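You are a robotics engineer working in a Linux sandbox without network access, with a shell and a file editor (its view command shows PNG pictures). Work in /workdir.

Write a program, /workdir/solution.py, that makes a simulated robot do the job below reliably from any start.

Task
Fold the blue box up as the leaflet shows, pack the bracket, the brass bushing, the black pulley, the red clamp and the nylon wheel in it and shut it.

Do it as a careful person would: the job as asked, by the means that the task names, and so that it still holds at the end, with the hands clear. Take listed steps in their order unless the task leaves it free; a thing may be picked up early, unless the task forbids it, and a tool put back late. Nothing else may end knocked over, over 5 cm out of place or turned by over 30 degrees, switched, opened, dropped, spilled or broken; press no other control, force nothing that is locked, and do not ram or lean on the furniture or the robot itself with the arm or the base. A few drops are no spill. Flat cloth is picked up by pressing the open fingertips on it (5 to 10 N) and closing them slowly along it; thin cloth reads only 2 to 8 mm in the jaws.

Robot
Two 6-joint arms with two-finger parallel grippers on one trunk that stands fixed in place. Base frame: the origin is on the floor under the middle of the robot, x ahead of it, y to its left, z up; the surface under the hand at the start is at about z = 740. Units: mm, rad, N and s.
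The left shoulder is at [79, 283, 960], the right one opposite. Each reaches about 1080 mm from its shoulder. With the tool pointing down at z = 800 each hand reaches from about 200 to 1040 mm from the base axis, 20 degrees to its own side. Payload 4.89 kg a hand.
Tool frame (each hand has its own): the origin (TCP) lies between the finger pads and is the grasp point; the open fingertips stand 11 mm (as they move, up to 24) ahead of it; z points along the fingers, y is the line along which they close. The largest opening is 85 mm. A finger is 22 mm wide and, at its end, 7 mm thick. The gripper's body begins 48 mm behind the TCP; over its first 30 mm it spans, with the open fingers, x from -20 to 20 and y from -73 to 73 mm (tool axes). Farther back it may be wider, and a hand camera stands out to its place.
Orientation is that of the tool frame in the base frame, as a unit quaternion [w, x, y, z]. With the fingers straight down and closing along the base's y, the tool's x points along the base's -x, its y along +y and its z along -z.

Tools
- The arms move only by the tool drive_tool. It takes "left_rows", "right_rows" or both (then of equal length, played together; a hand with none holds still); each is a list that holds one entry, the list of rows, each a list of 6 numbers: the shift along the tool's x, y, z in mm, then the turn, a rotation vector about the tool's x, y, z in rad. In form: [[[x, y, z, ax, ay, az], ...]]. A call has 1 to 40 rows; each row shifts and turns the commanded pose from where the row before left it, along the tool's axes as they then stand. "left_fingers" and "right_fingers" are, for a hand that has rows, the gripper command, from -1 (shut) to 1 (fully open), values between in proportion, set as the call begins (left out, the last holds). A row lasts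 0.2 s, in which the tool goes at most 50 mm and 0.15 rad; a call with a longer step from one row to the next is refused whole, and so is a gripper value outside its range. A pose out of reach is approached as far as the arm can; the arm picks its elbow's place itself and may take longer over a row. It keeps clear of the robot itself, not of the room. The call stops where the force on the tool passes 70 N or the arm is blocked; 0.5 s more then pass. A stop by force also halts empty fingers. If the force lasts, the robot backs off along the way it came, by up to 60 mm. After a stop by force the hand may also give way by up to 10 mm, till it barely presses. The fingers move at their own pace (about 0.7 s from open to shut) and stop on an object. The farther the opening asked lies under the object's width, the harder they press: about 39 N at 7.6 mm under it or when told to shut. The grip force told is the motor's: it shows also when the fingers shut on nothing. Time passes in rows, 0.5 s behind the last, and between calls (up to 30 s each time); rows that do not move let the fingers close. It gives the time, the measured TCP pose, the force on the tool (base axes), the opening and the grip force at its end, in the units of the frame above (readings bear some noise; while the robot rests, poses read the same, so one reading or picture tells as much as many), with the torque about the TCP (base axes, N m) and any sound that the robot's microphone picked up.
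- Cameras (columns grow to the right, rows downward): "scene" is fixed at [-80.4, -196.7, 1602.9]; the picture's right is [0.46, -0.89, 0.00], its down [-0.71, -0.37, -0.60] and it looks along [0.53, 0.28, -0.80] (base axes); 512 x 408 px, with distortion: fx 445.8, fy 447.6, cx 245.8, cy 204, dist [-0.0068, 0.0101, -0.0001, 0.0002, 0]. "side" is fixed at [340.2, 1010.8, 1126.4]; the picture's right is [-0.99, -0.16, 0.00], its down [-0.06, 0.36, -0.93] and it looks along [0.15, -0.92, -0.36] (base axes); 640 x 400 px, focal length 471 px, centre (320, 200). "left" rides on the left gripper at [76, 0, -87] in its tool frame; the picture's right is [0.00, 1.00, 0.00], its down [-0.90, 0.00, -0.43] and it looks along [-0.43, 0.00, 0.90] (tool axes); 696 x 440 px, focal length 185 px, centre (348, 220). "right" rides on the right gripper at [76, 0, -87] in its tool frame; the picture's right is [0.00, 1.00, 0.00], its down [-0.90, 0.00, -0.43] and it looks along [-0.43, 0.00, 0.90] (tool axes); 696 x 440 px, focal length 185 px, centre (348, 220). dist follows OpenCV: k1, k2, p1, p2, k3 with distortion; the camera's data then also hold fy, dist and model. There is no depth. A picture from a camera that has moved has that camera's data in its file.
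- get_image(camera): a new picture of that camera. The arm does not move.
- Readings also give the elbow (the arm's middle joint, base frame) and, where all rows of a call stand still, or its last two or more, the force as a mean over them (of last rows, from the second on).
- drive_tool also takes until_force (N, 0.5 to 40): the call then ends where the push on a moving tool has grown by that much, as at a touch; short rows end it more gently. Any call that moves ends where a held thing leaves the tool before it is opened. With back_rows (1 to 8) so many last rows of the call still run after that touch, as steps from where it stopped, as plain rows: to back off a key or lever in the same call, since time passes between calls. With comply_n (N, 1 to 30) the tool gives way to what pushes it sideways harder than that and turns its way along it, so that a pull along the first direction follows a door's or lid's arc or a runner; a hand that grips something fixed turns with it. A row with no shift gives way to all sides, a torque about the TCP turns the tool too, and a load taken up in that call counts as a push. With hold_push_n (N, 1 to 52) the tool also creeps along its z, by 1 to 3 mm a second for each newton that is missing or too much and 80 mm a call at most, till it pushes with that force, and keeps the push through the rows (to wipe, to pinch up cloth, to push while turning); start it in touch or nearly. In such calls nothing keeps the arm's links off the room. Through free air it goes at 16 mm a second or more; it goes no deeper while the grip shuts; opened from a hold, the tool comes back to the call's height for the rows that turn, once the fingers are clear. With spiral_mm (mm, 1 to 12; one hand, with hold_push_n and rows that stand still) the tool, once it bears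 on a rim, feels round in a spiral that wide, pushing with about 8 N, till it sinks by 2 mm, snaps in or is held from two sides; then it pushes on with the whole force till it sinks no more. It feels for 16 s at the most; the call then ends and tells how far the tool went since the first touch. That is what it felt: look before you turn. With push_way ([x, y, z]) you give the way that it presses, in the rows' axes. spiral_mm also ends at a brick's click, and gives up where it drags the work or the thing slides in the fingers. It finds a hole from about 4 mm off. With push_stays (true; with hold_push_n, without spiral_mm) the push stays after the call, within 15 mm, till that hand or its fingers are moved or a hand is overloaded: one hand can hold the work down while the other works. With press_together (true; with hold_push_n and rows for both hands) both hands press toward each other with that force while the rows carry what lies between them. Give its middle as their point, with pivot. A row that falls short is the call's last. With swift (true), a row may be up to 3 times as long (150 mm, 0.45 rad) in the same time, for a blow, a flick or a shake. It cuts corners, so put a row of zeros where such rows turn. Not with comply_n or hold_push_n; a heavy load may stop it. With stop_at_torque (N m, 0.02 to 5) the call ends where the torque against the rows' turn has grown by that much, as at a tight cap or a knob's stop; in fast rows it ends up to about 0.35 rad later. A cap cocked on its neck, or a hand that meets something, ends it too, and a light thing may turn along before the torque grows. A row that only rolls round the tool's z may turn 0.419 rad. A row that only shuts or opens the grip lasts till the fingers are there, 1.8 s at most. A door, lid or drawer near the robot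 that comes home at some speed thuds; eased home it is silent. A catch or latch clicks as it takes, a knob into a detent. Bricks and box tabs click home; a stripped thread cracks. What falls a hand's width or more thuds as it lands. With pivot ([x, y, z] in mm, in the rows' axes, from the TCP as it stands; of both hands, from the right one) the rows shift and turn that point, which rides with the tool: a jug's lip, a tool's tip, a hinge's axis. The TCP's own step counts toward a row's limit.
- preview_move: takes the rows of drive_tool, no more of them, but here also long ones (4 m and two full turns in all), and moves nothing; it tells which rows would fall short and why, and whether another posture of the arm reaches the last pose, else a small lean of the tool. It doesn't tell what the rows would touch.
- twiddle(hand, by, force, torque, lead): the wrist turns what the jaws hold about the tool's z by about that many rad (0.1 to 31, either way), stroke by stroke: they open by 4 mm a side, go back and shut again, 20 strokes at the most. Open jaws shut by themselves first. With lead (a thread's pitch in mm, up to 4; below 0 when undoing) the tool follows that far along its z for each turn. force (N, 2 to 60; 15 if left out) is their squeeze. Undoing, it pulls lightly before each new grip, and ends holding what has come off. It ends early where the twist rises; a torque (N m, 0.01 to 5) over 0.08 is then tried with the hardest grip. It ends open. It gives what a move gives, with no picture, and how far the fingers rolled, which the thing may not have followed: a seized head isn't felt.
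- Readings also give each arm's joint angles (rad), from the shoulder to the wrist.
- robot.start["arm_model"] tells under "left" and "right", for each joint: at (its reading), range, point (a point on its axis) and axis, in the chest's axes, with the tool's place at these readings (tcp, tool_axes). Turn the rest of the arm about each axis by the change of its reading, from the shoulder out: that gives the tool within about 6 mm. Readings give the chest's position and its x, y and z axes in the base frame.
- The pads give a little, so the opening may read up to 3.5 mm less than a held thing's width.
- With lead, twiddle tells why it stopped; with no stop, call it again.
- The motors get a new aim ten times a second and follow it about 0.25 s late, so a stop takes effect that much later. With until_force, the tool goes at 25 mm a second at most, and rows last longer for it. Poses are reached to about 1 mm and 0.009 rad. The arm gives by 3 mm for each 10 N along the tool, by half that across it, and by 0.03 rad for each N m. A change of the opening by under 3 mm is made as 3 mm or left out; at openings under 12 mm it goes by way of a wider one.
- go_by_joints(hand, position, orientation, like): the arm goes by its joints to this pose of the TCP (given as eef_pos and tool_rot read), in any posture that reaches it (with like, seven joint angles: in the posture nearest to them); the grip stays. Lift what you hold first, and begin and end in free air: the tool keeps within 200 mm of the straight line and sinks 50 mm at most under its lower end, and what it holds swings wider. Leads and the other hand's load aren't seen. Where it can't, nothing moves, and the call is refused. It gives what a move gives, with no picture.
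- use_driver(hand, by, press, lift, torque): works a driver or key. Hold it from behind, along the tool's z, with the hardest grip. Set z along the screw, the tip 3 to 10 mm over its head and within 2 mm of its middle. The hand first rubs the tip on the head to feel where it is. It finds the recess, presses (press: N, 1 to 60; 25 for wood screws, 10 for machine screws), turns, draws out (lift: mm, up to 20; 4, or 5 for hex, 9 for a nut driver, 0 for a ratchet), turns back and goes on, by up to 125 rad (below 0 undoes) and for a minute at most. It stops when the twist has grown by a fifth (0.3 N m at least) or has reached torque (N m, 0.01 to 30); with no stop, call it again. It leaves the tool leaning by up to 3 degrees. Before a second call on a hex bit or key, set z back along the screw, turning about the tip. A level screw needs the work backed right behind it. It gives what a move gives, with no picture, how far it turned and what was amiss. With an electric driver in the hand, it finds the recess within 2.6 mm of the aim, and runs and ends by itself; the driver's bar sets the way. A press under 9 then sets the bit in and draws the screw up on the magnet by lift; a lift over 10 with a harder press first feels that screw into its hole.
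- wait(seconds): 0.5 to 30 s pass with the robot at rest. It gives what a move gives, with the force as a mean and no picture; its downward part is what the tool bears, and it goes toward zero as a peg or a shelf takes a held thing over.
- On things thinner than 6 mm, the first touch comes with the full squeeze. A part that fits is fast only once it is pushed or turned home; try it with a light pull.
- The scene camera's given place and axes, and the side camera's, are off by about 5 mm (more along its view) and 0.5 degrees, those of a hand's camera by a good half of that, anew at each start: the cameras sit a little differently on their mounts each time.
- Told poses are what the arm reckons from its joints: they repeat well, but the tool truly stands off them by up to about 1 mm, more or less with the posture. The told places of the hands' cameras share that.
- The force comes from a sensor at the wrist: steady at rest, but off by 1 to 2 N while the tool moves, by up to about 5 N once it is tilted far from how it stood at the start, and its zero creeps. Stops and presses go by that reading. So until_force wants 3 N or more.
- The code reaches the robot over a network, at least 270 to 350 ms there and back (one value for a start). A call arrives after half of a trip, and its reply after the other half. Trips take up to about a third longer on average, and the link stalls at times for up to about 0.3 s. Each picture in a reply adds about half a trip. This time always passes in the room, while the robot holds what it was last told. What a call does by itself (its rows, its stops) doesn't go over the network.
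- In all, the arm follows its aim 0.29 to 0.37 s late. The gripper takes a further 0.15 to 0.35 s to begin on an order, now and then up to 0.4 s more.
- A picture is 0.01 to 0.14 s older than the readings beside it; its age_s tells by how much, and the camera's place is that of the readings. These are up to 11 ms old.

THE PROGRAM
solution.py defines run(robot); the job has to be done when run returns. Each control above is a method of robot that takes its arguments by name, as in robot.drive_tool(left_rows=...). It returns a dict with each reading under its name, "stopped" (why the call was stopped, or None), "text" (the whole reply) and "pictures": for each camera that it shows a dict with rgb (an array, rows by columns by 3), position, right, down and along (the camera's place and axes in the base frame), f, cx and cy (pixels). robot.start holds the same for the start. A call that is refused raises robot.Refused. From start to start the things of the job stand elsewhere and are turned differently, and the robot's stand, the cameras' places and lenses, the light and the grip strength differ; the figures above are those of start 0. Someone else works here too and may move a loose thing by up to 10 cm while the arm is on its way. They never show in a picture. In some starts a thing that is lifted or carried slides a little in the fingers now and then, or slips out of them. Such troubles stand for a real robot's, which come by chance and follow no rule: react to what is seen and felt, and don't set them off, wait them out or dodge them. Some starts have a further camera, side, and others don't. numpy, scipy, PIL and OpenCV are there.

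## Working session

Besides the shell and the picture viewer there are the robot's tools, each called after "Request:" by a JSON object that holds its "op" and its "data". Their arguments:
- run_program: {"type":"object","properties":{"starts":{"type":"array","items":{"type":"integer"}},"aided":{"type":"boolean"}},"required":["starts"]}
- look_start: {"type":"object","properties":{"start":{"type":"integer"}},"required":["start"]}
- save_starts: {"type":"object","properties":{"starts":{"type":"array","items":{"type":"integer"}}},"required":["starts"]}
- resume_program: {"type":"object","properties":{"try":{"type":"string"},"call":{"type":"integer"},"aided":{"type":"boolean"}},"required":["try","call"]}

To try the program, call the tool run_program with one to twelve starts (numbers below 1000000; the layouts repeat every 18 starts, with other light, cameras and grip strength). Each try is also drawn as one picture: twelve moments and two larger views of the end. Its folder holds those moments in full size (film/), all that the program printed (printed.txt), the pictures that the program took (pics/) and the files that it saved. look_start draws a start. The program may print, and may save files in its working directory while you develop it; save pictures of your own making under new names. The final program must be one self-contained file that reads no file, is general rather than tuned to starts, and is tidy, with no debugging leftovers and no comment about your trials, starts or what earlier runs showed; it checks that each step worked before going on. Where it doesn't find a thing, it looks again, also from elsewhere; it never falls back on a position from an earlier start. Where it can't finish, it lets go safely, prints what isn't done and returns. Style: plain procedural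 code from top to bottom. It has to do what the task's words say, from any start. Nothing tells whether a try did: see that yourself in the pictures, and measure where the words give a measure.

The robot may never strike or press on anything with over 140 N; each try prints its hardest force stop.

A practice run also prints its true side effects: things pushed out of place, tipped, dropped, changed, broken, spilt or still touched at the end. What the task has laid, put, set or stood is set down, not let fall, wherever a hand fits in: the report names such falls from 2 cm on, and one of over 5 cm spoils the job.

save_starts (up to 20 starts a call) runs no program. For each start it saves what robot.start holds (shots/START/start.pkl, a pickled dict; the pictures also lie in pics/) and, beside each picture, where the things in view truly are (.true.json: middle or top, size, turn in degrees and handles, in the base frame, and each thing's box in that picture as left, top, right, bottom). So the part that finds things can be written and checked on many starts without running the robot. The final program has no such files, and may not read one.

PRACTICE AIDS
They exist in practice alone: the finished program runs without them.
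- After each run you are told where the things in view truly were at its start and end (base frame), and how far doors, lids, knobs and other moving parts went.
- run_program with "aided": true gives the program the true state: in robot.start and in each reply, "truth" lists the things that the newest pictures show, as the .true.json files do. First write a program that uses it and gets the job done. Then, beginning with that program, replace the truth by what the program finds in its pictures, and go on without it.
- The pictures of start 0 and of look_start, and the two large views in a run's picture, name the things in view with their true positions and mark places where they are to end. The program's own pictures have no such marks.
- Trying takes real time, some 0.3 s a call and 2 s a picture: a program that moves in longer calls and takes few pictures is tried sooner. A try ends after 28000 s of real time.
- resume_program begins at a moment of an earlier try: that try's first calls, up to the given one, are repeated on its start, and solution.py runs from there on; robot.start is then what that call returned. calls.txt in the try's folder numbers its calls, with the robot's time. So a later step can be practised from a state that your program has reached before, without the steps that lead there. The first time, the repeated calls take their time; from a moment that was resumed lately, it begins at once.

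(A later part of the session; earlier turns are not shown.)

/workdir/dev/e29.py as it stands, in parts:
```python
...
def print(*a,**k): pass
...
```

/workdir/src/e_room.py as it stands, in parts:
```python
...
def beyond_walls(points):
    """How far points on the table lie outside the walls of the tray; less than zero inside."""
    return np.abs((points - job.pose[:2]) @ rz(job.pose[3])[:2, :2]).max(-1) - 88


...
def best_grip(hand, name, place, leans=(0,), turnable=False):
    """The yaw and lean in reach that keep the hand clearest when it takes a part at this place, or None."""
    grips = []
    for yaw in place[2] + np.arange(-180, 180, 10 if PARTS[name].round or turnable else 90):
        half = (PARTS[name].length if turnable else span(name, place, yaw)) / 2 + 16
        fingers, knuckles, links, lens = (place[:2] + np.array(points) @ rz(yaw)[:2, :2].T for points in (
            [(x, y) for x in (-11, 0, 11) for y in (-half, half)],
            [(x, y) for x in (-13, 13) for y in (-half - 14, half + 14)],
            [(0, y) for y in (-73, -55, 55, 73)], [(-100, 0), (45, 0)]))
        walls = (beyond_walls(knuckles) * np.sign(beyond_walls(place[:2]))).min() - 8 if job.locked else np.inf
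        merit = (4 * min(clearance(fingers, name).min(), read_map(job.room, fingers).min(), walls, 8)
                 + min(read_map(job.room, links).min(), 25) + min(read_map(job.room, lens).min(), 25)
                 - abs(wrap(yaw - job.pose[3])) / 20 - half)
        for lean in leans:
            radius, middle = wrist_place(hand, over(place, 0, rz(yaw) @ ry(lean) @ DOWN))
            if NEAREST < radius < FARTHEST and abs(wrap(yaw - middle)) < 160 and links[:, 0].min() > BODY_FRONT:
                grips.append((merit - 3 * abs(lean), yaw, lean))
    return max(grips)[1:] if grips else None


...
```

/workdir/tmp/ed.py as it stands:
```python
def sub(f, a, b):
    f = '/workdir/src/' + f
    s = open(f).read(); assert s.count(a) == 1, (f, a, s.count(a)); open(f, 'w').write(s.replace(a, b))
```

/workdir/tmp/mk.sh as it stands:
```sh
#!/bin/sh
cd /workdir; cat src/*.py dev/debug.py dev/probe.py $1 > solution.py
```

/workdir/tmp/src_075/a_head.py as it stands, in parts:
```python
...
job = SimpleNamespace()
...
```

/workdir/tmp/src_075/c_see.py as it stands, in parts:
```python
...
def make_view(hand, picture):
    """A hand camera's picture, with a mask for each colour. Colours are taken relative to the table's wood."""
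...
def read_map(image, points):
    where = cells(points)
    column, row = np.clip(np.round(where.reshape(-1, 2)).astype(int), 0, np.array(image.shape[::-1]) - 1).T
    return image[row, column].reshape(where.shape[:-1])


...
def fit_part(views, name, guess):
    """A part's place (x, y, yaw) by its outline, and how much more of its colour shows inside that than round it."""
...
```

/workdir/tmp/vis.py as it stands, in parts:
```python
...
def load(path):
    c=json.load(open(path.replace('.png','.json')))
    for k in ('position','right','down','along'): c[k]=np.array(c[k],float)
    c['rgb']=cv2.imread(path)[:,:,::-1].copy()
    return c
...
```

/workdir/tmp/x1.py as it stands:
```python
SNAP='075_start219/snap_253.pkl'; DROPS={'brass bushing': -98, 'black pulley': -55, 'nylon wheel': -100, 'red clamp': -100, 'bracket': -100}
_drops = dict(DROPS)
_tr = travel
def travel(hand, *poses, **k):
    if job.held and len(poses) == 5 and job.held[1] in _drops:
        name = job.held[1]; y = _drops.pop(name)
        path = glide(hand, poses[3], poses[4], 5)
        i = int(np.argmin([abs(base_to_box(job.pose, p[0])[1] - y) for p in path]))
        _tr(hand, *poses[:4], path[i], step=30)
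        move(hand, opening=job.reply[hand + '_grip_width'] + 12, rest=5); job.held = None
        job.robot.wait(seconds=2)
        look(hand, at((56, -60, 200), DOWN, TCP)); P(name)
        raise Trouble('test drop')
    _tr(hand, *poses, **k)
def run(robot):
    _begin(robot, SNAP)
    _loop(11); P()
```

```bash
cd /workdir && grep -E "PARTS|TROUBLE|== take|== lid_angle" runs/080_start219/log.txt | cut -c1-330
```

```text
== take right bracket [ 489.  -229.5  -64. ]
== PARTS bracket bracket:[ -29.  -102.6   10. ] yaw -12.0 tilt 0
== TROUBLE test drop
== take right bracket [444.5  28.  -10. ]
== TROUBLE the bracket is not where it was
== take right bracket [445.5  28.  170. ]
== TROUBLE the bracket is not where it was
== take right bracket [443.5  28.  -12. ]
== TROUBLE the bracket is not where it was
== PARTS  bracket:[ -26.9 -105.2   10. ] yaw -12.0 tilt 0 brass bushing:[ 207.1 -385.9   11. ] yaw -84.0 tilt 0 black pulley:[ 153.3 -312.6   10. ] yaw 100.0 tilt 0 red clamp:[ -18.1 -300.8   10. ] yaw 107.0 tilt 0 nylon wheel:[ -96.6 -264.7   11. ] yaw 13.0 tilt 0
```

```bash
cd /workdir && ls runs/080_start219/pics/*.png | tail -26 | xargs -n1 basename | tr '\n' ' '; grep -E "PIC" runs/080_start219/log.txt | tail -10; cat > tmp/t32.py <<'E'
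import json, pickle, cv2, numpy as np, sys, glob
sys.path.insert(0, '/workdir'); import solution as S
def pic(f):
    d = json.load(open(f + '.json')); d['rgb'] = cv2.imread(f + '.png')[..., ::-1]; return d
S.job.__dict__.update(pickle.load(open('runs/075_start219/snap_253.pkl', 'rb'))[1])
f = sorted(f[:-4] for f in glob.glob('runs/080_start219/pics/*.png'))[-1]
v = S.make_view('right', pic(f)); im = cv2.imread(f + '.png')
print(S.fit_part([v], 'bracket', np.array([445, 30, 0.])))
m = np.dstack([v.masks['blue'] * 255, v.masks['bracket'] * 255, v.masks['wood'] * 200]).astype(np.uint8)
cv2.imwrite('tmp/a.png', np.hstack([im, m]))
E
python tmp/t32.py
```

```text
303_right.png 312_right.png 316_left.png 318_left.png 321_left.png 324_right.png 326_right.png 328_right.png 331_right.png 333_right.png 338_left.png 340_left.png 342_left.png 345_right.png 347_right.png 349_right.png 352_right.png 354_right.png 359_left.png 361_left.png 363_left.png 366_right.png 368_right.png 370_right.png 373_right.png 376_right.png #49 PIC right survey>look
#51 PIC right pack>take>look
#55 PIC left survey>look_round>look
#57 PIC left survey>look_round>look
#59 PIC left survey>look_round>look
#62 PIC right survey>look_round>look
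#64 PIC right survey>look_round>look
#66 PIC right survey>look_round>look
#69 PIC right survey>look
#71 PIC right pack>take>look
(array([444.,  22., -10.]), 0.4685947649340657)
```

View /workdir/tmp/a.png

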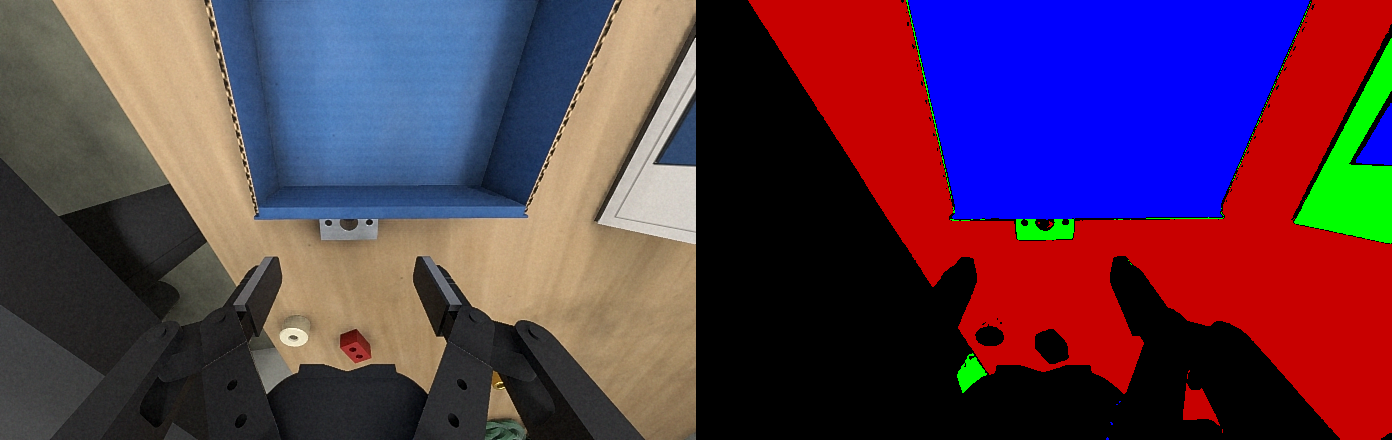

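```bash
cd /workdir && python - <<'E'
import sys; sys.path.insert(0,'tmp')
from ed import sub
sub('e_room.py', """        fingers, knuckles, links, lens = (""", """        fingers, knuckles, sight, links, lens = (""")
sub('e_room.py', """for y in (-half - 14, half + 14)],
            [(0, y)""", """for y in (-half - 14, half + 14)], [(-40, 0)],
            [(0, y)""")
sub('e_room.py', """        walls = (beyond_walls(knuckles) * np.sign(beyond_walls(place[:2]))).min() - 8 if job.locked else np.inf
""", """        walls = beyond_walls(np.vstack([knuckles, sight])) * np.sign(beyond_walls(place[:2])) - 8 if job.locked else [8]
""")
sub('e_room.py', "read_map(job.room, fingers).min(), walls, 8)", "read_map(job.room, fingers).min(), *walls, 8)")
E
sed -n '/^def best_grip/,/^def holding/p' src/e_room.py; tmp/mk.sh tmp/x1.py
```

```text
def best_grip(hand, name, place, leans=(0,), turnable=False):
    """The yaw and lean in reach that keep the hand clearest when it takes a part at this place, or None."""
    grips = []
    for yaw in place[2] + np.arange(-180, 180, 10 if PARTS[name].round or turnable else 90):
        half = (PARTS[name].length if turnable else span(name, place, yaw)) / 2 + 16
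        fingers, knuckles, sight, links, lens = (place[:2] + np.array(points) @ rz(yaw)[:2, :2].T for points in (
            [(x, y) for x in (-11, 0, 11) for y in (-half, half)],
            [(x, y) for x in (-13, 13) for y in (-half - 14, half + 14)], [(-40, 0)],
            [(0, y) for y in (-73, -55, 55, 73)], [(-100, 0), (45, 0)]))
        walls = beyond_walls(np.vstack([knuckles, sight])) * np.sign(beyond_walls(place[:2])) - 8 if job.locked else [8]
        merit = (4 * min(clearance(fingers, name).min(), read_map(job.room, fingers).min(), *walls, 8)
                 + min(read_map(job.room, links).min(), 25) + min(read_map(job.room, lens).min(), 25)
                 - abs(wrap(yaw - job.pose[3])) / 20 - half)
        for lean in leans:
            radius, middle = wrist_place(hand, over(place, 0, rz(yaw) @ ry(lean) @ DOWN))
            if NEAREST < radius < FARTHEST and abs(wrap(yaw - middle)) < 160 and links[:, 0].min() > BODY_FRONT:
                grips.append((merit - 3 * abs(lean), yaw, lean))
    return max(grips)[1:] if grips else None


def holding(name, place, height, grip):
```

Request:
{"op": "resume_program", "data": {"try": "075_start219", "call": 253, "aided": true}}

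```text
start 219: the program ran to its end; ended at 1452 s after 297 calls; force stops 0; side effects: none; picture: runs/081_start219/film.png
truly, at the start (base frame, mm): blue box middle [536.0, 132.0, 741.0], turned -12.0 degrees; bracket middle [490.0, -230.0, 749.0], turned -62.0 degrees; blue box inside top [536.0, 134.0, 743.0], turned -12.0 degrees; brass bushing middle [616.0, -291.0, 750.0], turned -84.0 degrees; black pulley middle [579.0, -208.0, 749.0], turned 100.0 degrees; red clamp middle [414.0, -160.0, 749.0], turned 107.0 degrees; nylon wheel middle [361.0, -27.0, 750.0], turned 13.0 degrees; box leaflet middle [800.0, 172.0, 873.0], turned -96.0 degrees; blue box right back ear middle [672.0, 216.0, 741.0], turned to 0.0 degrees (shut 90.0, open 0.0); blue box back wall middle [559.0, 241.0, 741.0], turned to -0.0 degrees (shut 90.0, open 0.0); blue box right side middle [650.0, 108.0, 741.0], turned to 0.0 degrees (shut 90.0, open 0.0); blue box right lid wing middle [686.0, 326.0, 741.0], turned to 0.0 degrees (shut 90.0, open 0.0); blue box lid middle [581.0, 345.0, 741.0], turned to 0.0 degrees (shut 90.0, open 0.0); blue box left back ear middle [446.0, 264.0, 741.0], turned to 0.0 degrees (shut 90.0, open 0.0); blue box left side middle [422.0, 156.0, 741.0], turned to 0.0 degrees (shut 90.0, open 0.0); blue box right front ear middle [626.0, -2.0, 741.0], turned to -0.0 degrees (shut 90.0, open 0.0)
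truly, at the end (base frame, mm): blue box middle [496.0, 132.0, 741.0], turned -13.0 degrees; bracket middle [456.0, 178.0, 752.0], turned -100.0 degrees; blue box inside top [496.0, 134.0, 743.0], turned -13.0 degrees; brass bushing middle [504.0, 163.0, 756.0], turned 57.0 degrees; black pulley middle [549.0, 152.0, 752.0], turned 172.0 degrees; red clamp middle [454.0, 110.0, 752.0], turned 77.0 degrees; nylon wheel middle [523.0, 95.0, 753.0], turned -39.0 degrees; black thumb nut middle [570.0, 578.0, 754.0], turned -90.0 degrees; green work shirt middle [635.0, -594.0, 781.0], its own corners (two of the hem, then the upper outer ends) [[499.0, -550.0, 742.0], [635.0, -576.0, 741.0], [549.0, -671.0, 743.0], [565.0, -515.0, 741.0]], the middle of its top edge [774.0, -603.0, 749.0], 13% lying open; bronze half nut middle [618.0, 578.0, 761.0], turned -90.0 degrees; black thumb nut middle [570.0, 638.0, 754.0], turned -90.0 degrees; bronze half nut middle [618.0, 638.0, 761.0], turned -90.0 degrees; brass thumb nut middle [570.0, 698.0, 754.0], turned -90.0 degrees; wing lock screw middle [618.0, 698.0, 766.0], turned -90.0 degrees; short lead screw middle [668.0, 668.0, 763.0], turned 180.0 degrees; blue box left back ear middle [453.0, 226.0, 765.0], turned to 92.3 degrees (shut 90.0, open 0.0)
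truly, parts that move: blue box right back ear turns from 90 (shut) to 0 (open) degrees: 0 at the start, 0 to 91.7 on the way, 91.7 at the end; blue box back wall turns from 90 (shut) to 0 (open) degrees: -0 at the start, -0 to 90.6 on the way, 87.6 at the end; blue box right side turns from 90 (shut) to 0 (open) degrees: 0 at the start, 0 to 91.1 on the way, 91.1 at the end; blue box right lid wing turns from 90 (shut) to 0 (open) degrees: 0 at the start, 0 to 95.3 on the way, 95.2 at the end; blue box lid turns from 90 (shut) to 0 (open) degrees: 0 at the start, -1.1 to 92.2 on the way, 92.2 at the end; blue box left back ear turns from 90 (shut) to 0 (open) degrees: 0 at the start, 0 to 93 on the way, 92.3 at the end; blue box left side turns from 90 (shut) to 0 (open) degrees: 0 at the start, 0 to 91.1 on the way, 91.1 at the end; blue box right front ear turns from 90 (shut) to 0 (open) degrees: -0 at the start, -0 to -0 on the way, -0 at the end
While packing the bracket: test drop
While packing the bracket: stopped in row 3 (right hand): the held thing left the tool; the commanded pose is now the measured one
While packing the bracket: stopped in row 3 (right hand): the held thing left the tool; the commanded pose is now the measured one
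While packing the brass bushing: test drop
While packing the black pulley: test drop
While packing the red clamp: test drop
While packing the nylon wheel: test drop
```

```bash
cd /workdir && grep -E "PARTS|TROUBLE|== take|== lid_angle" runs/081_start219/log.txt | cut -c1-330
```

```text
== take right bracket [ 489.  -229.5  -64. ]
== PARTS bracket bracket:[ -27.9 -103.3   10. ] yaw -12.0 tilt 0
== TROUBLE test drop
== take right bracket [448.   31.5 -10. ]
== TROUBLE stopped in row 3 (right hand): the held thing left the tool; the commanded pose is now the measured one
== take right bracket [451.  30. -20.]
== TROUBLE stopped in row 3 (right hand): the held thing left the tool; the commanded pose is now the measured one
== take right bracket [453.5  29.  -20. ]
== take right brass bushing [ 617. -291.    0.]
== PARTS brass bushing brass bushing:[ -13.6 -132.7   14. ] yaw 129.0 tilt 103
== TROUBLE test drop
== take right brass bushing [454.   5.   0.]
== take right black pulley [ 579. -208.    0.]
== PARTS black pulley black pulley:[ 25.3 -53.4  13. ] yaw 85.0 tilt 0
== TROUBLE test drop
== take right black pulley [506.   71.5   0. ]
== take right red clamp [ 414. -161.  -72.]
== PARTS red clamp red clamp:[  -9.7 -102.7   10. ] yaw 170.0 tilt 0
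== TROUBLE test drop
== take right red clamp [462.  34.  -8.]
== take right nylon wheel [ 344.5 -108.5    0. ]
== PARTS nylon wheel nylon wheel:[   7.  -202.2   11. ] yaw -36.0 tilt 180
== TROUBLE test drop
== take right nylon wheel [455.  -67.5   0. ]
== lid_angle 93.0 [495.7 130.4 739.  -13.3] err [-0.3 -1.6 -0.3] true lf=87 wt=90 fw=89 iw=90 llw=96 l=92 rlw=95 rs=91 rbe=92 ls=91 lbe=92 bw=88 lfe=90
== PARTS  bracket:[-49.5  37.2  13. ] yaw -100.0 tilt 0 brass bushing:[ 0.6 33.6 17. ] yaw 57.0 tilt 103 black pulley:[47.  33.2 13. ] yaw 172.0 tilt 0 red clamp:[-35.9 -29.4  13. ] yaw 77.0 tilt 0 nylon wheel:[ 34.7 -28.2  14. ] yaw -39.0 tilt 180
```

```bash
cd /workdir && ls && wc -l src/*.py && cat build.sh && ls runs | tail -5
```

```text
build.sh
dev
log.txt
pics
runs
shots
solution.py
src
start0
tmp
   15 src/a_head.py
  132 src/b_model.py
  244 src/c_see.py
  150 src/d_move.py
  322 src/e_room.py
  425 src/f_fold.py
 1288 total
#!/bin/sh
cd /workdir; cat src/*.py > solution.py; [ "$1" = d ] && cat dev/debug.py >> solution.py; python -c "import ast;ast.parse(open('solution.py').read())"; wc -l solution.py
077_start219
078_start219
079_start219
080_start219
081_start219
```

```bash
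cd /workdir && cat src/a_head.py src/b_model.py
```

```text
"""Fold the blue box, pack the five parts in it and shut the lid."""
from types import SimpleNamespace

import cv2
import numpy as np
from scipy.ndimage import distance_transform_edt
from scipy.spatial.transform import Rotation

job = SimpleNamespace()


class Trouble(Exception):
    """A step did not go as it should."""


# ---------------------------------------------------------------- geometry
# Box frame: origin under the middle of the base, y towards the lid, z up. Lengths in mm, angles in degrees.
CARD = 2.8
TABLE_HEIGHT = 740.0  # roughly; it is then measured
UP = np.array([0.0, 0.0, 1.0])
FRONT_EDGE, BACK_EDGE = np.array([0, -88.0, 0]), np.array([0, 86.5, 0])


def turn(axis, degrees):
    return cv2.Rodrigues(np.radians(degrees) * np.array(axis, float))[0]


def rx(degrees):
    return turn((1, 0, 0), degrees)


def ry(degrees):
    return turn((0, 1, 0), degrees)


def rz(degrees):
    return turn((0, 0, 1), degrees)


def cos(degrees):
    return np.cos(np.radians(degrees))


def sin(degrees):
    return np.sin(np.radians(degrees))


def wrap(degrees, period=360):
    return (degrees + period / 2) % period - period / 2


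def blank_panels():
    """Each panel of the flat blank: parent, a point of its crease, the way it extends, its outline."""
    middle = {
        'base': (None, 0, 1, [(91.5, -86.5), (91.5, 86.5)]),
        'front wall': ('base', -86.5, -1, [(91.5, -135.5), (91.5, -86.5)]),
        'wall top': ('front wall', -135.5, -1, [(88.5, -142.5), (88.5, -135.5)]),
        'inner wall': ('wall top', -142.5, -1, [(33, -189.8), (34, -192.7), (66, -192.7), (67, -189.8), (86, -189.8),
                                               (88.5, -142.5)]),
        'back wall': ('base', 86.5, 1, [(91.5, 86.5), (91.5, 136)]),
        'lid': ('back wall', 136, 1, [(88, 136), (88, 299)]),
        'flap': ('lid', 299, 1, [(82.8, 299), (71, 341.5)]),
    }
    paired = {
        'side': ('base', (91.5, 0), (1, 0), [(91.5, -83.5), (140.8, -83.5), (140.8, 83.5), (91.5, 83.5)]),
        'front ear': ('side', (0, -83.5), (0, -1), [(95, -143.3), (128.6, -143.3), (139, -123), (139, -83.5),
                                                    (95, -83.5)]),
        'back ear': ('side', (0, 83.5), (0, 1), [(95, 83.5), (139, 83.5), (139, 121), (128.6, 140.2), (95, 140.2)]),
        'wing': ('lid', (87.5, 0), (1, 0), [(87.5, 141.5), (100.6, 147.8), (111.2, 157.7), (121, 171.6),
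                                            (128.5, 188), (128.5, 277.5), (87.5, 293.5)]),
    }
    panels = {}
    for name, (parent, y, way, half) in middle.items():
        panels[name] = (parent, (0, y), (0, way), np.array(half + [(-x, y) for x, y in half[::-1]], float))
    for side, sign in (('left ', -1), ('right ', 1)):
        for name, (parent, crease, way, outline) in paired.items():
            flip = np.array([sign, 1.0])
            panels[side + name] = (side + parent if parent == 'side' else parent, crease * flip, way * flip,
                                   (outline * flip)[::sign])
    return panels


PANELS = blank_panels()
# The back row of the box is packed first. The sides of a pale part mirror the table, so only its top shows.
PARTS = {
    'bracket': SimpleNamespace(length=52, width=36, height=19, round=False, pale=True, slot=(-48, 32)),
    'brass bushing': SimpleNamespace(length=32, width=22, height=20, round=True, pale=False, slot=(3, 32)),
    'black pulley': SimpleNamespace(length=44, width=44, height=18, round=True, pale=False, slot=(50, 32)),
    'red clamp': SimpleNamespace(length=42, width=26, height=18, round=False, pale=False, slot=(-35, -28)),
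    'nylon wheel': SimpleNamespace(length=36, width=36, height=20, round=True, pale=True, slot=(35, -28)),
}


def box_to_base(pose, points):
    """Points of the box frame in the robot's base frame, for a box at pose (x, y, z, yaw)."""
    return np.asarray(points, float) @ rz(pose[3]).T + pose[:3]


def base_to_box(pose, points):
    return (np.asarray(points, float) - pose[:3]) @ rz(pose[3])


def panel_faces(folds, eye):
    """The face of each panel that is turned to the eye, in the box frame, with the given creases folded.

    A negative angle of the back wall stands for the box rocked back: its lid on the table, its tray raised."""
    rock = rx(min(folds.get('back wall', 0), 0))
    folds = {**folds, 'back wall': abs(folds.get('back wall', 0))}
    placed, faces = {None: (rock, BACK_EDGE - rock @ BACK_EDGE)}, {}
    for name, (parent, crease, way, outline) in PANELS.items():
        axes, origin = placed[parent]
        hinge = np.array([*crease, CARD / 2])
        bend = turn((way[1], -way[0], 0), folds.get(name, 0))
        axes, origin = placed[name] = axes @ bend, origin + axes @ (hinge - bend @ hinge)
        inside = (eye - origin) @ axes[:, 2] > CARD / 2
        face = np.c_[outline, np.full(len(outline), CARD * inside)] @ axes.T + origin
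        faces[name] = face if inside else face[::-1]
    return faces


def part_solids(name, place, grown):
    """The corners of the convex pieces that show of a part at (x, y, yaw) on the table, widened by so much."""
    part = PARTS[name]
    length, width = part.length + grown, part.width + grown
    ring = np.array([(cos(angle), sin(angle)) for angle in range(0, 360, 20)]) / 2
    block = np.array([(1, 1), (-1, 1), (-1, -1), (1, -1)]) * [length, width] / 2
    pieces = [(ring * width if part.round else block, (part.height * part.pale, part.height))]
    if part.round and length > width:
        pieces.append((ring * length, (0, 5)))
    pose = np.array([place[0], place[1], job.pose[2], place[2]])
    return [box_to_base(pose, [(x, y, z) for x, y in outline for z in heights]) for outline, heights in pieces]


def climb(score, values, steps, rounds):
    """Pattern search for the highest score; the steps are halved from round to round."""
    values, best = np.array(values, float), score(values)
    moves = np.vstack([np.diag(steps), -np.diag(steps)])[np.tile(steps, 2) != 0]
    for _ in range(rounds):
        for _ in range(12):
            scores = [score(values + move) for move in moves]
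            if max(scores) <= best:
                break
            values, best = values + moves[np.argmax(scores)], max(scores)
        moves = moves / 2
    return values, best
```

```bash
cd /workdir && cat src/c_see.py src/d_move.py
```

```text
# ---------------------------------------------------------------- pictures
def make_view(hand, picture):
    """A hand camera's picture, with a mask for each colour. Colours are taken relative to the table's wood."""
    rgb = picture['rgb'].astype(np.float32)
    red, green, blue = cv2.split(np.log(cv2.GaussianBlur(rgb, (0, 0), 0.8) + 8))
    warmth = np.maximum(red - blue, 0) * ((red - green < 0.4) & (red > 4))
    warm = warmth >= 0.6 * np.percentile(warmth, 97)
    redness, coolness, light = (level - np.median(level[warm]) for level in (red - green, blue - green, green))
    grey = (redness < -0.075) & (redness > -0.33) & (coolness > 0.04)
    brass = (coolness < -0.15) & (redness < 0.3)
    glare = (redness < -0.075) & (light > 0.1) & (cv2.dilate(brass.astype(np.uint8), np.ones((7, 7), np.uint8)) > 0)
    masks = {
        'wood': (np.abs(redness) < 0.075) & (np.abs(coolness) < 0.12) & (light > -1),
        'blue': (coolness - redness > 0.85) & (coolness > 0.4),
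        'bracket': grey & (coolness > 0.18) & (light > -0.25),
        'brass bushing': brass | glare,
        'black pulley': grey & (coolness > 0.15) & (light < 0) | (light < -1) & (np.abs(redness + 0.1) < 0.15),
        'red clamp': (redness > 0.22) & (coolness > -0.15),
        'nylon wheel': grey & (light > 0.1),
    }
    centre = np.array([picture['cx'], picture['cy']]) - 0.5
    gripper = np.array([(0, 0.6), (0.3, 0.6), (0.3, 0.1), (0.58, 0.1), (0.8, 0.4), (1.15, 0.45), (2.4, 1.8), (0, 1.8)])
    hidden = draw(red.shape, [centre + picture['f'] * gripper * [sign, 1] for sign in (-1, 1)])
    return SimpleNamespace(
        hand=hand, position=np.array(picture['position']), focal=picture['f'], centre=centre,
        axes=np.array([picture['right'], picture['down'], picture['along']]).T,
        masks=masks, open=hidden == 0, blueness=rgb[..., 2] - 0.55 * rgb[..., 0],
        box_gain=(1.25 * masks['blue'] - 0.75 * masks['wood'] - 0.25).astype(np.float32))


def camera(view, trim=None):
    """Place, axes and focal length of a view's camera, corrected for how it sits on its mount."""
    trim = job.trim[view.hand] if trim is None else trim
    return view.position + view.axes @ trim[:3], view.axes @ turn(trim[3:6], 1), view.focal * (1 + trim[6] / 100)


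def project(view, points, trim=None):
    position, axes, focal = camera(view, trim)
    local = (points - position) @ axes
    return view.centre + focal * local[..., :2] / np.maximum(local[..., 2:], 1)


def sample(image, pixels):
    pixels = np.clip(pixels, -9, 9999).astype(np.float32)
    return cv2.remap(image.astype(np.float32), pixels[..., 0], pixels[..., 1], cv2.INTER_LINEAR)


def draw(shape, outlines):
    mask = np.zeros(shape, np.uint8)
    for outline in outlines:
        cv2.fillPoly(mask, [np.round(np.clip(outline, -5000, 5000) * 16).astype(np.int32)], 1, shift=4)
    return mask


def gain_within(gain, outlines):
    """The sum of an image over the outlines. Drawing adds half a pixel all round, which is taken off again."""
    mask = draw(gain.shape, outlines)
    return float((gain * (mask + cv2.erode(mask, np.ones((3, 3), np.uint8)))).sum()) / 2


# ---------------------------------------------------------------- finding the box
def box_outlines(view, pose, folds):
    faces = panel_faces(folds, base_to_box(pose, camera(view)[0]))
    return faces, [project(view, box_to_base(pose, face)) for face in faces.values()]


def box_score(views, pose, folds):
    return sum(gain_within(view.box_gain, box_outlines(view, pose, folds)[1]) for view in views)


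def box_edges(view, pose, reach):
    """Points on the box's rim, each with its outward way in the picture and the pixel where blue really ends."""
    faces, outlines = box_outlines(view, pose, job.folds)
    loose, points, ahead = set(), [], []
    for name, face in faces.items():
        if job.folds.get(name, 0) > 0 and name not in job.locked or PANELS[name][0] in loose:
            loose.add(name)
        else:
            for start, end in zip(face, np.roll(face, -1, 0)):
                length = np.linalg.norm(end - start)
                for along in np.arange(4, length - 3, 6):
                    points.append(start + (end - start) * along / length)
                    ahead.append(start + (end - start) * (along + 1) / length)
    points = np.array(points)
    pixels = project(view, box_to_base(pose, points))
    tangent = project(view, box_to_base(pose, ahead)) - pixels
    normal = tangent[:, ::-1] * [-1, 1] / (np.linalg.norm(tangent, axis=1, keepdims=True) + 1e-9)
    steps = np.arange(-reach - 5, reach + 5.1, 0.5)
    lines = pixels[:, None] + normal[:, None] * steps[:, None]
    covered, wood, blue, level = (sample(image, lines) for image in (
        draw(view.open.shape, outlines), view.masks['wood'], view.masks['blue'], view.blueness))
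    rim = (covered[:, (steps >= 2) & (steps <= 6)].max(1) < 0.5) & (covered[:, steps == -3][:, 0] > 0.5)
    inner, outer = level[:, 4:-16], level[:, 16:-4]
    excess = [level[:, 10 + k:level.shape[1] - 10 + k] - (inner + outer) / 2 for k in (0, 1)]
    crossing = (excess[0] > 0) & (excess[1] <= 0) & (inner > outer + 12)
    crossing &= (blue[:, 4:-16] > 0.5) & (wood[:, 20:] > 0.5)
    offset = np.where(crossing, steps[10:-10] + 0.5 * excess[0] / np.maximum(excess[0] - excess[1], 1e-6), 99)
    offset = offset[np.arange(len(offset)), np.abs(offset).argmin(1)]
    found = rim & (offset < 99)
    return points[found], normal[found], (pixels + normal * offset[:, None])[found]


def fit_box(views, pose, calibrate=False):
    """Refine the box's pose on its rim, and on request the cameras' mounts and the table's height with it.

    Returns the pose and how many rim points agree with it."""
    hands = sorted({view.hand for view in views}) if calibrate else []
    height = 1.5 if calibrate and not job.felt else 1e-3
    spread = np.array([40, 40, height, 10, 0.4] + [3, 3, 4, 0.4, 0.4, 0.4, 1.5] * len(hands))
    prior = np.concatenate([pose, [-0.2], np.zeros(7 * len(hands))])
    values = np.concatenate([prior[:5]] + [job.trim[hand] for hand in hands])

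    def misses(values, edges):
        trims = {hand: values[5 + 7 * k:12 + 7 * k] for k, hand in enumerate(hands)}
        return values[4] + np.concatenate([
            ((project(view, box_to_base(values[:4], points), trims.get(view.hand)) - seen) * normal).sum(1)
            for view, (points, normal, seen) in zip(views, edges)])

    for reach in (14, 9, 5, 3, 3):
        edges = [box_edges(view, values[:4], reach) for view in views]
        for _ in range(3):
            miss = misses(values, edges)
            slope = np.stack([(misses(values + step, edges) - miss) / 0.01 for step in 0.01 * np.eye(len(values))], 1)
            weight = 1 / (1 + (miss / (reach / 5)) ** 2)
            values -= np.linalg.solve(slope.T @ (slope * weight[:, None]) + np.diag(spread ** -2),
                                      slope.T @ (weight * miss) + (values - prior) / spread ** 2)
        job.trim.update({hand: values[5 + 7 * k:12 + 7 * k].copy() for k, hand in enumerate(hands)})
    return values[:4], int((np.abs(misses(values, edges)) < 1).sum())


def fold_angle(views, name, angles):
    """The angle of a crease that fits the pictures best."""
    scores = [box_score(views, job.pose, {**job.folds, name: angle}) for angle in angles]
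    return float(angles[int(np.argmax(scores))])


# ---------------------------------------------------------------- the table from above
CELL = 4
GRID = np.stack(np.meshgrid(np.arange(100, 1300, CELL), np.arange(-800, 900, CELL), indexing='ij'), -1).astype(float)


def cells(points):
    """Where points of the base frame lie in a map, as columns and rows."""
    return ((np.asarray(points)[..., :2] - GRID[0, 0]) / CELL)[..., ::-1]


def read_map(image, points):
    where = cells(points)
    column, row = np.clip(np.round(where.reshape(-1, 2)).astype(int), 0, np.array(image.shape[::-1]) - 1).T
    return image[row, column].reshape(where.shape[:-1])


def distance_to(mask):
    return distance_transform_edt(~mask) * CELL if mask.any() else np.full(mask.shape, 999.0)


def colour_map(views, colour, height):
    """For each cell at that height, the share of the views that show this colour there."""
    points = np.dstack([GRID, np.full(GRID.shape[:2], height)])
    hits, seen = 0, 0.2
    for view in views:
        pixels = project(view, points)
        steep = np.linalg.norm(GRID - view.position[:2], axis=2) < 2.2 * (view.position[2] - height)
        hits += sample(view.masks[colour] & view.open, pixels) * steep
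        seen += sample(view.open, pixels) * steep
    return hits / seen


def find_blank(views, height):
    """The flat blank's pose: the largest blue patch on the table, tried either way round."""
    _, labels, stats, _ = cv2.connectedComponentsWithStats((colour_map(views, 'blue', height) > 0.6).astype(np.uint8))
    if len(stats) < 2:
        raise Trouble('no blue blank in view')
    patch = GRID[labels == 1 + stats[1:, cv2.CC_STAT_AREA].argmax()]
    way = np.linalg.eigh(np.cov(patch.T))[1][:, 1]
    guesses = [[*(patch.mean(0) - 67 * end), height, np.degrees(np.arctan2(-end[0], end[1]))] for end in (way, -way)]
    fits = [climb(lambda pose: box_score(views, pose, {}), guess, [8, 8, 0, 2], 2) for guess in guesses]
    return max(fits, key=lambda fit: fit[1])[0]


def map_table(views):
    """Map how far each cell lies inside the table's edge, and how far from bulky things such as the leaflet."""
    wood = colour_map(views, 'wood', job.pose[2]) > 0.45
    wood = distance_to(distance_to(~wood) > 8) <= 8
    faces = panel_faces(job.folds, 500 * UP).values()
    box = distance_to(draw(wood.shape, [cells(box_to_base(job.pose, face)) for face in faces]) > 0) <= 6
    labels = cv2.connectedComponents((wood | box).astype(np.uint8), connectivity=4)[1]
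    corners = np.argwhere(wood & (labels == read_map(labels, job.pose)))[:, ::-1].astype(np.int32)
    if len(corners) < 1000:
        raise Trouble('no table in view')
    table = draw(wood.shape, [cv2.convexHull(corners)[:, 0]]) > 0
    job.inside = distance_to(~table) - distance_to(table) - CELL / 2 * np.where(table, 1, -1)
    other = table & ~wood & ~box
    job.room = distance_to(other & (distance_to(distance_to(~other) > 36) < 66))


# ---------------------------------------------------------------- finding the parts
def fit_part(views, name, guess):
    """A part's place (x, y, yaw) by its outline, and how much more of its colour shows inside that than round it."""
    def outlines(view, place, grown):
        solids = part_solids(name, place, grown)
        return [cv2.convexHull(project(view, solid).astype(np.float32))[:, 0] for solid in solids]

    patches = []
    for view in views:
        middle = project(view, np.array([*guess[:2], job.pose[2] + 10]))
        if sample(view.open, middle[None, None])[0, 0] > 0.5:
            left, top = np.maximum(middle.astype(int) - 70, 0)
            own, wood, blue, seen = (mask[top:top + 140, left:left + 140] for mask in (
                view.masks[name], view.masks['wood'], view.masks['blue'], view.open))
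            gain = np.where(own, 1, np.where(wood | blue, -1, 0.2)) * seen
            patches.append((view, np.array([left, top]), gain, own & seen, seen))

    def total(place, layer, grown=0):
        return sum(gain_within(patch[layer], [outline - patch[1] for outline in outlines(patch[0], place, grown)])
                   for patch in patches)

    yaws = [0] if PARTS[name].round else [0, 60, 120]
    fits = [climb(lambda place: total(place, 2), [*guess[:2], yaw], [4, 4, 16 * (len(yaws) > 1)], 4) for yaw in yaws]
    place = max(fits, key=lambda fit: fit[1])[0]
    (own, area), (wider_own, wider_area) = ([total(place, layer, grown) for layer in (3, 4)] for grown in (0, 14))
    return place, own / max(area, 1) - (wider_own - own) / max(wider_area - area, 1)


def find_part(views, name, region):
    """The place of a part within a region of the map, or None."""
    share = colour_map(views, name, job.pose[2] + 15).astype(np.float32)
    peaks = cv2.GaussianBlur(share, (0, 0), 9 / CELL) - 2 * cv2.GaussianBlur(share, (0, 0), 45 / CELL)
    peaks = peaks * region
    for other, place in job.places.items():
        if other != name:
            peaks[np.linalg.norm(GRID - place[:2], axis=2) < 20] = 0
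    best, least = None, 0.5
    for _ in range(3):
        if peaks.max() < 0.12:
            break
        guess = GRID[np.unravel_index(peaks.argmax(), peaks.shape)]
        place, match = fit_part(views, name, guess)
        if match > least:
            best, least = place, match
        peaks[np.linalg.norm(GRID - guess, axis=2) < 30] = 0
    return best


# ---------------------------------------------------------------- moving the arms
# A tool pose is a pair: the TCP's position and the tool's axes, both in the base frame.
DOWN = np.diag([-1.0, 1.0, -1.0])
OTHER = {'left': 'right', 'right': 'left'}
OUTWARD = {'left': 1, 'right': -1}
TCP, CAMERA, SHUT_TIP = (0, 0, 0), (76, 0, -87), (0, 0, 24)
FULL_OPENING = 85
WRIST_BEHIND = 242
NEAREST, FARTHEST = 300, 905  # of a wrist from its arm's base axis
BODY_FRONT = 175


def tip_ahead(opening):
    """How far the fingertips stand ahead of the TCP."""
    return 24 - 53.8 * (0.996 - np.cos(np.arcsin(opening / 114.3 - 0.087)))


def at(point, axes, tip=SHUT_TIP):
    """The tool pose that puts a point of the tool at a point of the box frame, with axes given in that frame."""
    axes = rz(job.pose[3]) @ axes
    return box_to_base(job.pose, point) - axes @ tip, axes


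def over(place, height, axes, tip=SHUT_TIP):
    """The tool pose that puts a point of the tool so high over a place on the table, with axes in the base frame."""
    return np.array([place[0], place[1], job.pose[2] + height]) - axes @ tip, axes


def reading(hand):
    w, x, y, z = job.reply[hand + '_tool_rot']
    return np.array(job.reply[hand + '_eef_pos'], float), Rotation.from_quat([x, y, z, w]).as_matrix()


def wrist_place(hand, pose):
    """The wrist's distance from the arm's base axis, and the tool's yaw at which the last joint is centred."""
    x, y = (pose[0] - WRIST_BEHIND * pose[1][:, 2])[:2] - job.base[hand]
    radius = np.hypot(x, y)
    return radius, np.degrees(np.arctan2(y, x) + OUTWARD[hand] * np.arcsin(min(1, 134 / radius)))


def lean_and_yaw(hand, pose):
    """A tool's axes as a lean (rotation vector, degrees) and a yaw that keeps within the last joint's range."""
    axis = np.cross(-UP, pose[1][:, 2])
    lean = axis / (np.linalg.norm(axis) + 1e-12) * np.degrees(np.arctan2(np.linalg.norm(axis), -pose[1][2, 2]))
    upright = turn(lean, -1) @ pose[1] @ DOWN
    middle = wrist_place(hand, pose)[1]
    return np.array([*lean, middle + wrap(np.degrees(np.arctan2(upright[1, 0], upright[0, 0])) - middle)])


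def glide(hand, start, end, step):
    """Poses from one pose to another, a row apart."""
    first, last = lean_and_yaw(hand, start), lean_and_yaw(hand, end)
    angle = np.linalg.norm((last - first)[:3]) + abs(last[3] - first[3])
    count = int(max(np.linalg.norm(end[0] - start[0]) / step, angle / 8.4) + 0.999) or 1
    return [(position, turn(angles[:3], 1) @ rz(angles[3]) @ DOWN) for position, angles in zip(
        np.linspace(start[0], end[0], count + 1)[1:], np.linspace(first, last, count + 1)[1:])]


def drive(**arguments):
    try:
        job.reply = job.robot.drive_tool(**arguments)
    except job.robot.Refused as refusal:
        raise Trouble(f'a move was refused: {refusal}')
    job.clicks += str(job.reply.get('heard')).count('click')


def play(paths, **options):
    """Drive the hands through their poses. Returns whether a guarded move ended at a touch."""
    for first in range(0, max(map(len, paths.values())), 40):
        rows = {}
        for hand, path in paths.items():
            poses = [job.aim[hand]] + path[first:first + 40]
            rows[hand + '_rows'] = [[
                [*map(float, axes.T @ (ahead - here)), *map(float, Rotation.from_matrix(axes.T @ turned).as_rotvec())]
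                for (here, axes), (ahead, turned) in zip(poses, poses[1:])]]
        drive(**rows, **options)
        job.aim.update({hand: path[first:first + 40][-1] for hand, path in paths.items()})
        if job.reply['stopped'] or any(np.linalg.norm(reading(hand)[0] - job.aim[hand][0]) > 25 for hand in paths):
            job.aim.update({hand: reading(hand) for hand in paths})
            if 'until_force' in options and job.reply['stopped']:
                return True
            raise Trouble(job.reply['stopped'] or 'a pose was out of reach')
    return False


def move(hand, *poses, step=45, opening=None, rest=1, **options):
    path = [job.aim[hand]]
    for pose in poses:
        path += glide(hand, path[-1], pose, step)
    if opening is not None:
        options[hand + '_fingers'] = 2 * min(opening, FULL_OPENING) / FULL_OPENING - 1
    return play({hand: path[1:] + path[-1:] * rest}, **options)


def travel(hand, *poses, **options):
    """A move that ends in free air, where the readings show whether the commanded pose has drifted."""
    move(hand, *poses, **options)
    (position, axes), (aim, aimed) = reading(hand), job.aim[hand]
    job.aim[hand] = (position if np.linalg.norm(position - aim) > 1.5 else aim,
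                     axes if Rotation.from_matrix(axes.T @ aimed).magnitude() > 0.009 else aimed)


def descend(hand, pose):
    """The last stretch down to something, slowly and guarded."""
    if move(hand, pose, step=5, until_force=7):
        raise Trouble('something lies in the way of the fingers')


def press(hand, force, way=-UP, stays=False):
    """Press along a way of the base frame till the force is there. With stays, it lasts until the hand is moved."""
    position, axes = job.aim[hand]
    for _ in range(3):
        drive(**{hand + '_rows': [[[0.0] * 6] * 7]}, hold_push_n=force, push_way=[*map(float, axes.T @ way)],
              **({'push_stays': True} if stays else {}))
        felt = max(0, -way @ job.reply[hand + '_wrist_force'])
        job.aim[hand] = position + way * ((reading(hand)[0] - position) @ way + 0.3 * felt), axes
        if job.reply['stopped']:
            raise Trouble(job.reply['stopped'])
        if felt > 0.8 * force:
            return


def height_of(hand, tip):
    position, axes = reading(hand)
    return (position + axes @ tip)[2] - job.pose[2]


def rise(hand, height, step=45):
    """Draw back along the fingers until their tips are at least so high over the table."""
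    position, axes = job.aim[hand]
    if height_of(hand, SHUT_TIP) < height - 3:
        way = axes[:, 2] / axes[2, 2] if axes[2, 2] < -0.7 else UP
        travel(hand, (position + way * (height - height_of(hand, SHUT_TIP)), axes), step=step)


def park(*hands):
    """Take hands up and out to their own sides."""
    for hand in hands:
        aside = np.array([480, 500 * OUTWARD[hand], 1080.0])
        if np.linalg.norm(job.aim[hand][0] - aside) > 10:
            rise(hand, 160)
            travel(hand, (aside, DOWN))


def look(hand, *poses):
    if poses:
        travel(hand, *poses, opening=FULL_OPENING, rest=2)
    return make_view(hand, job.robot.get_image(camera=hand)['pictures'][hand])
```

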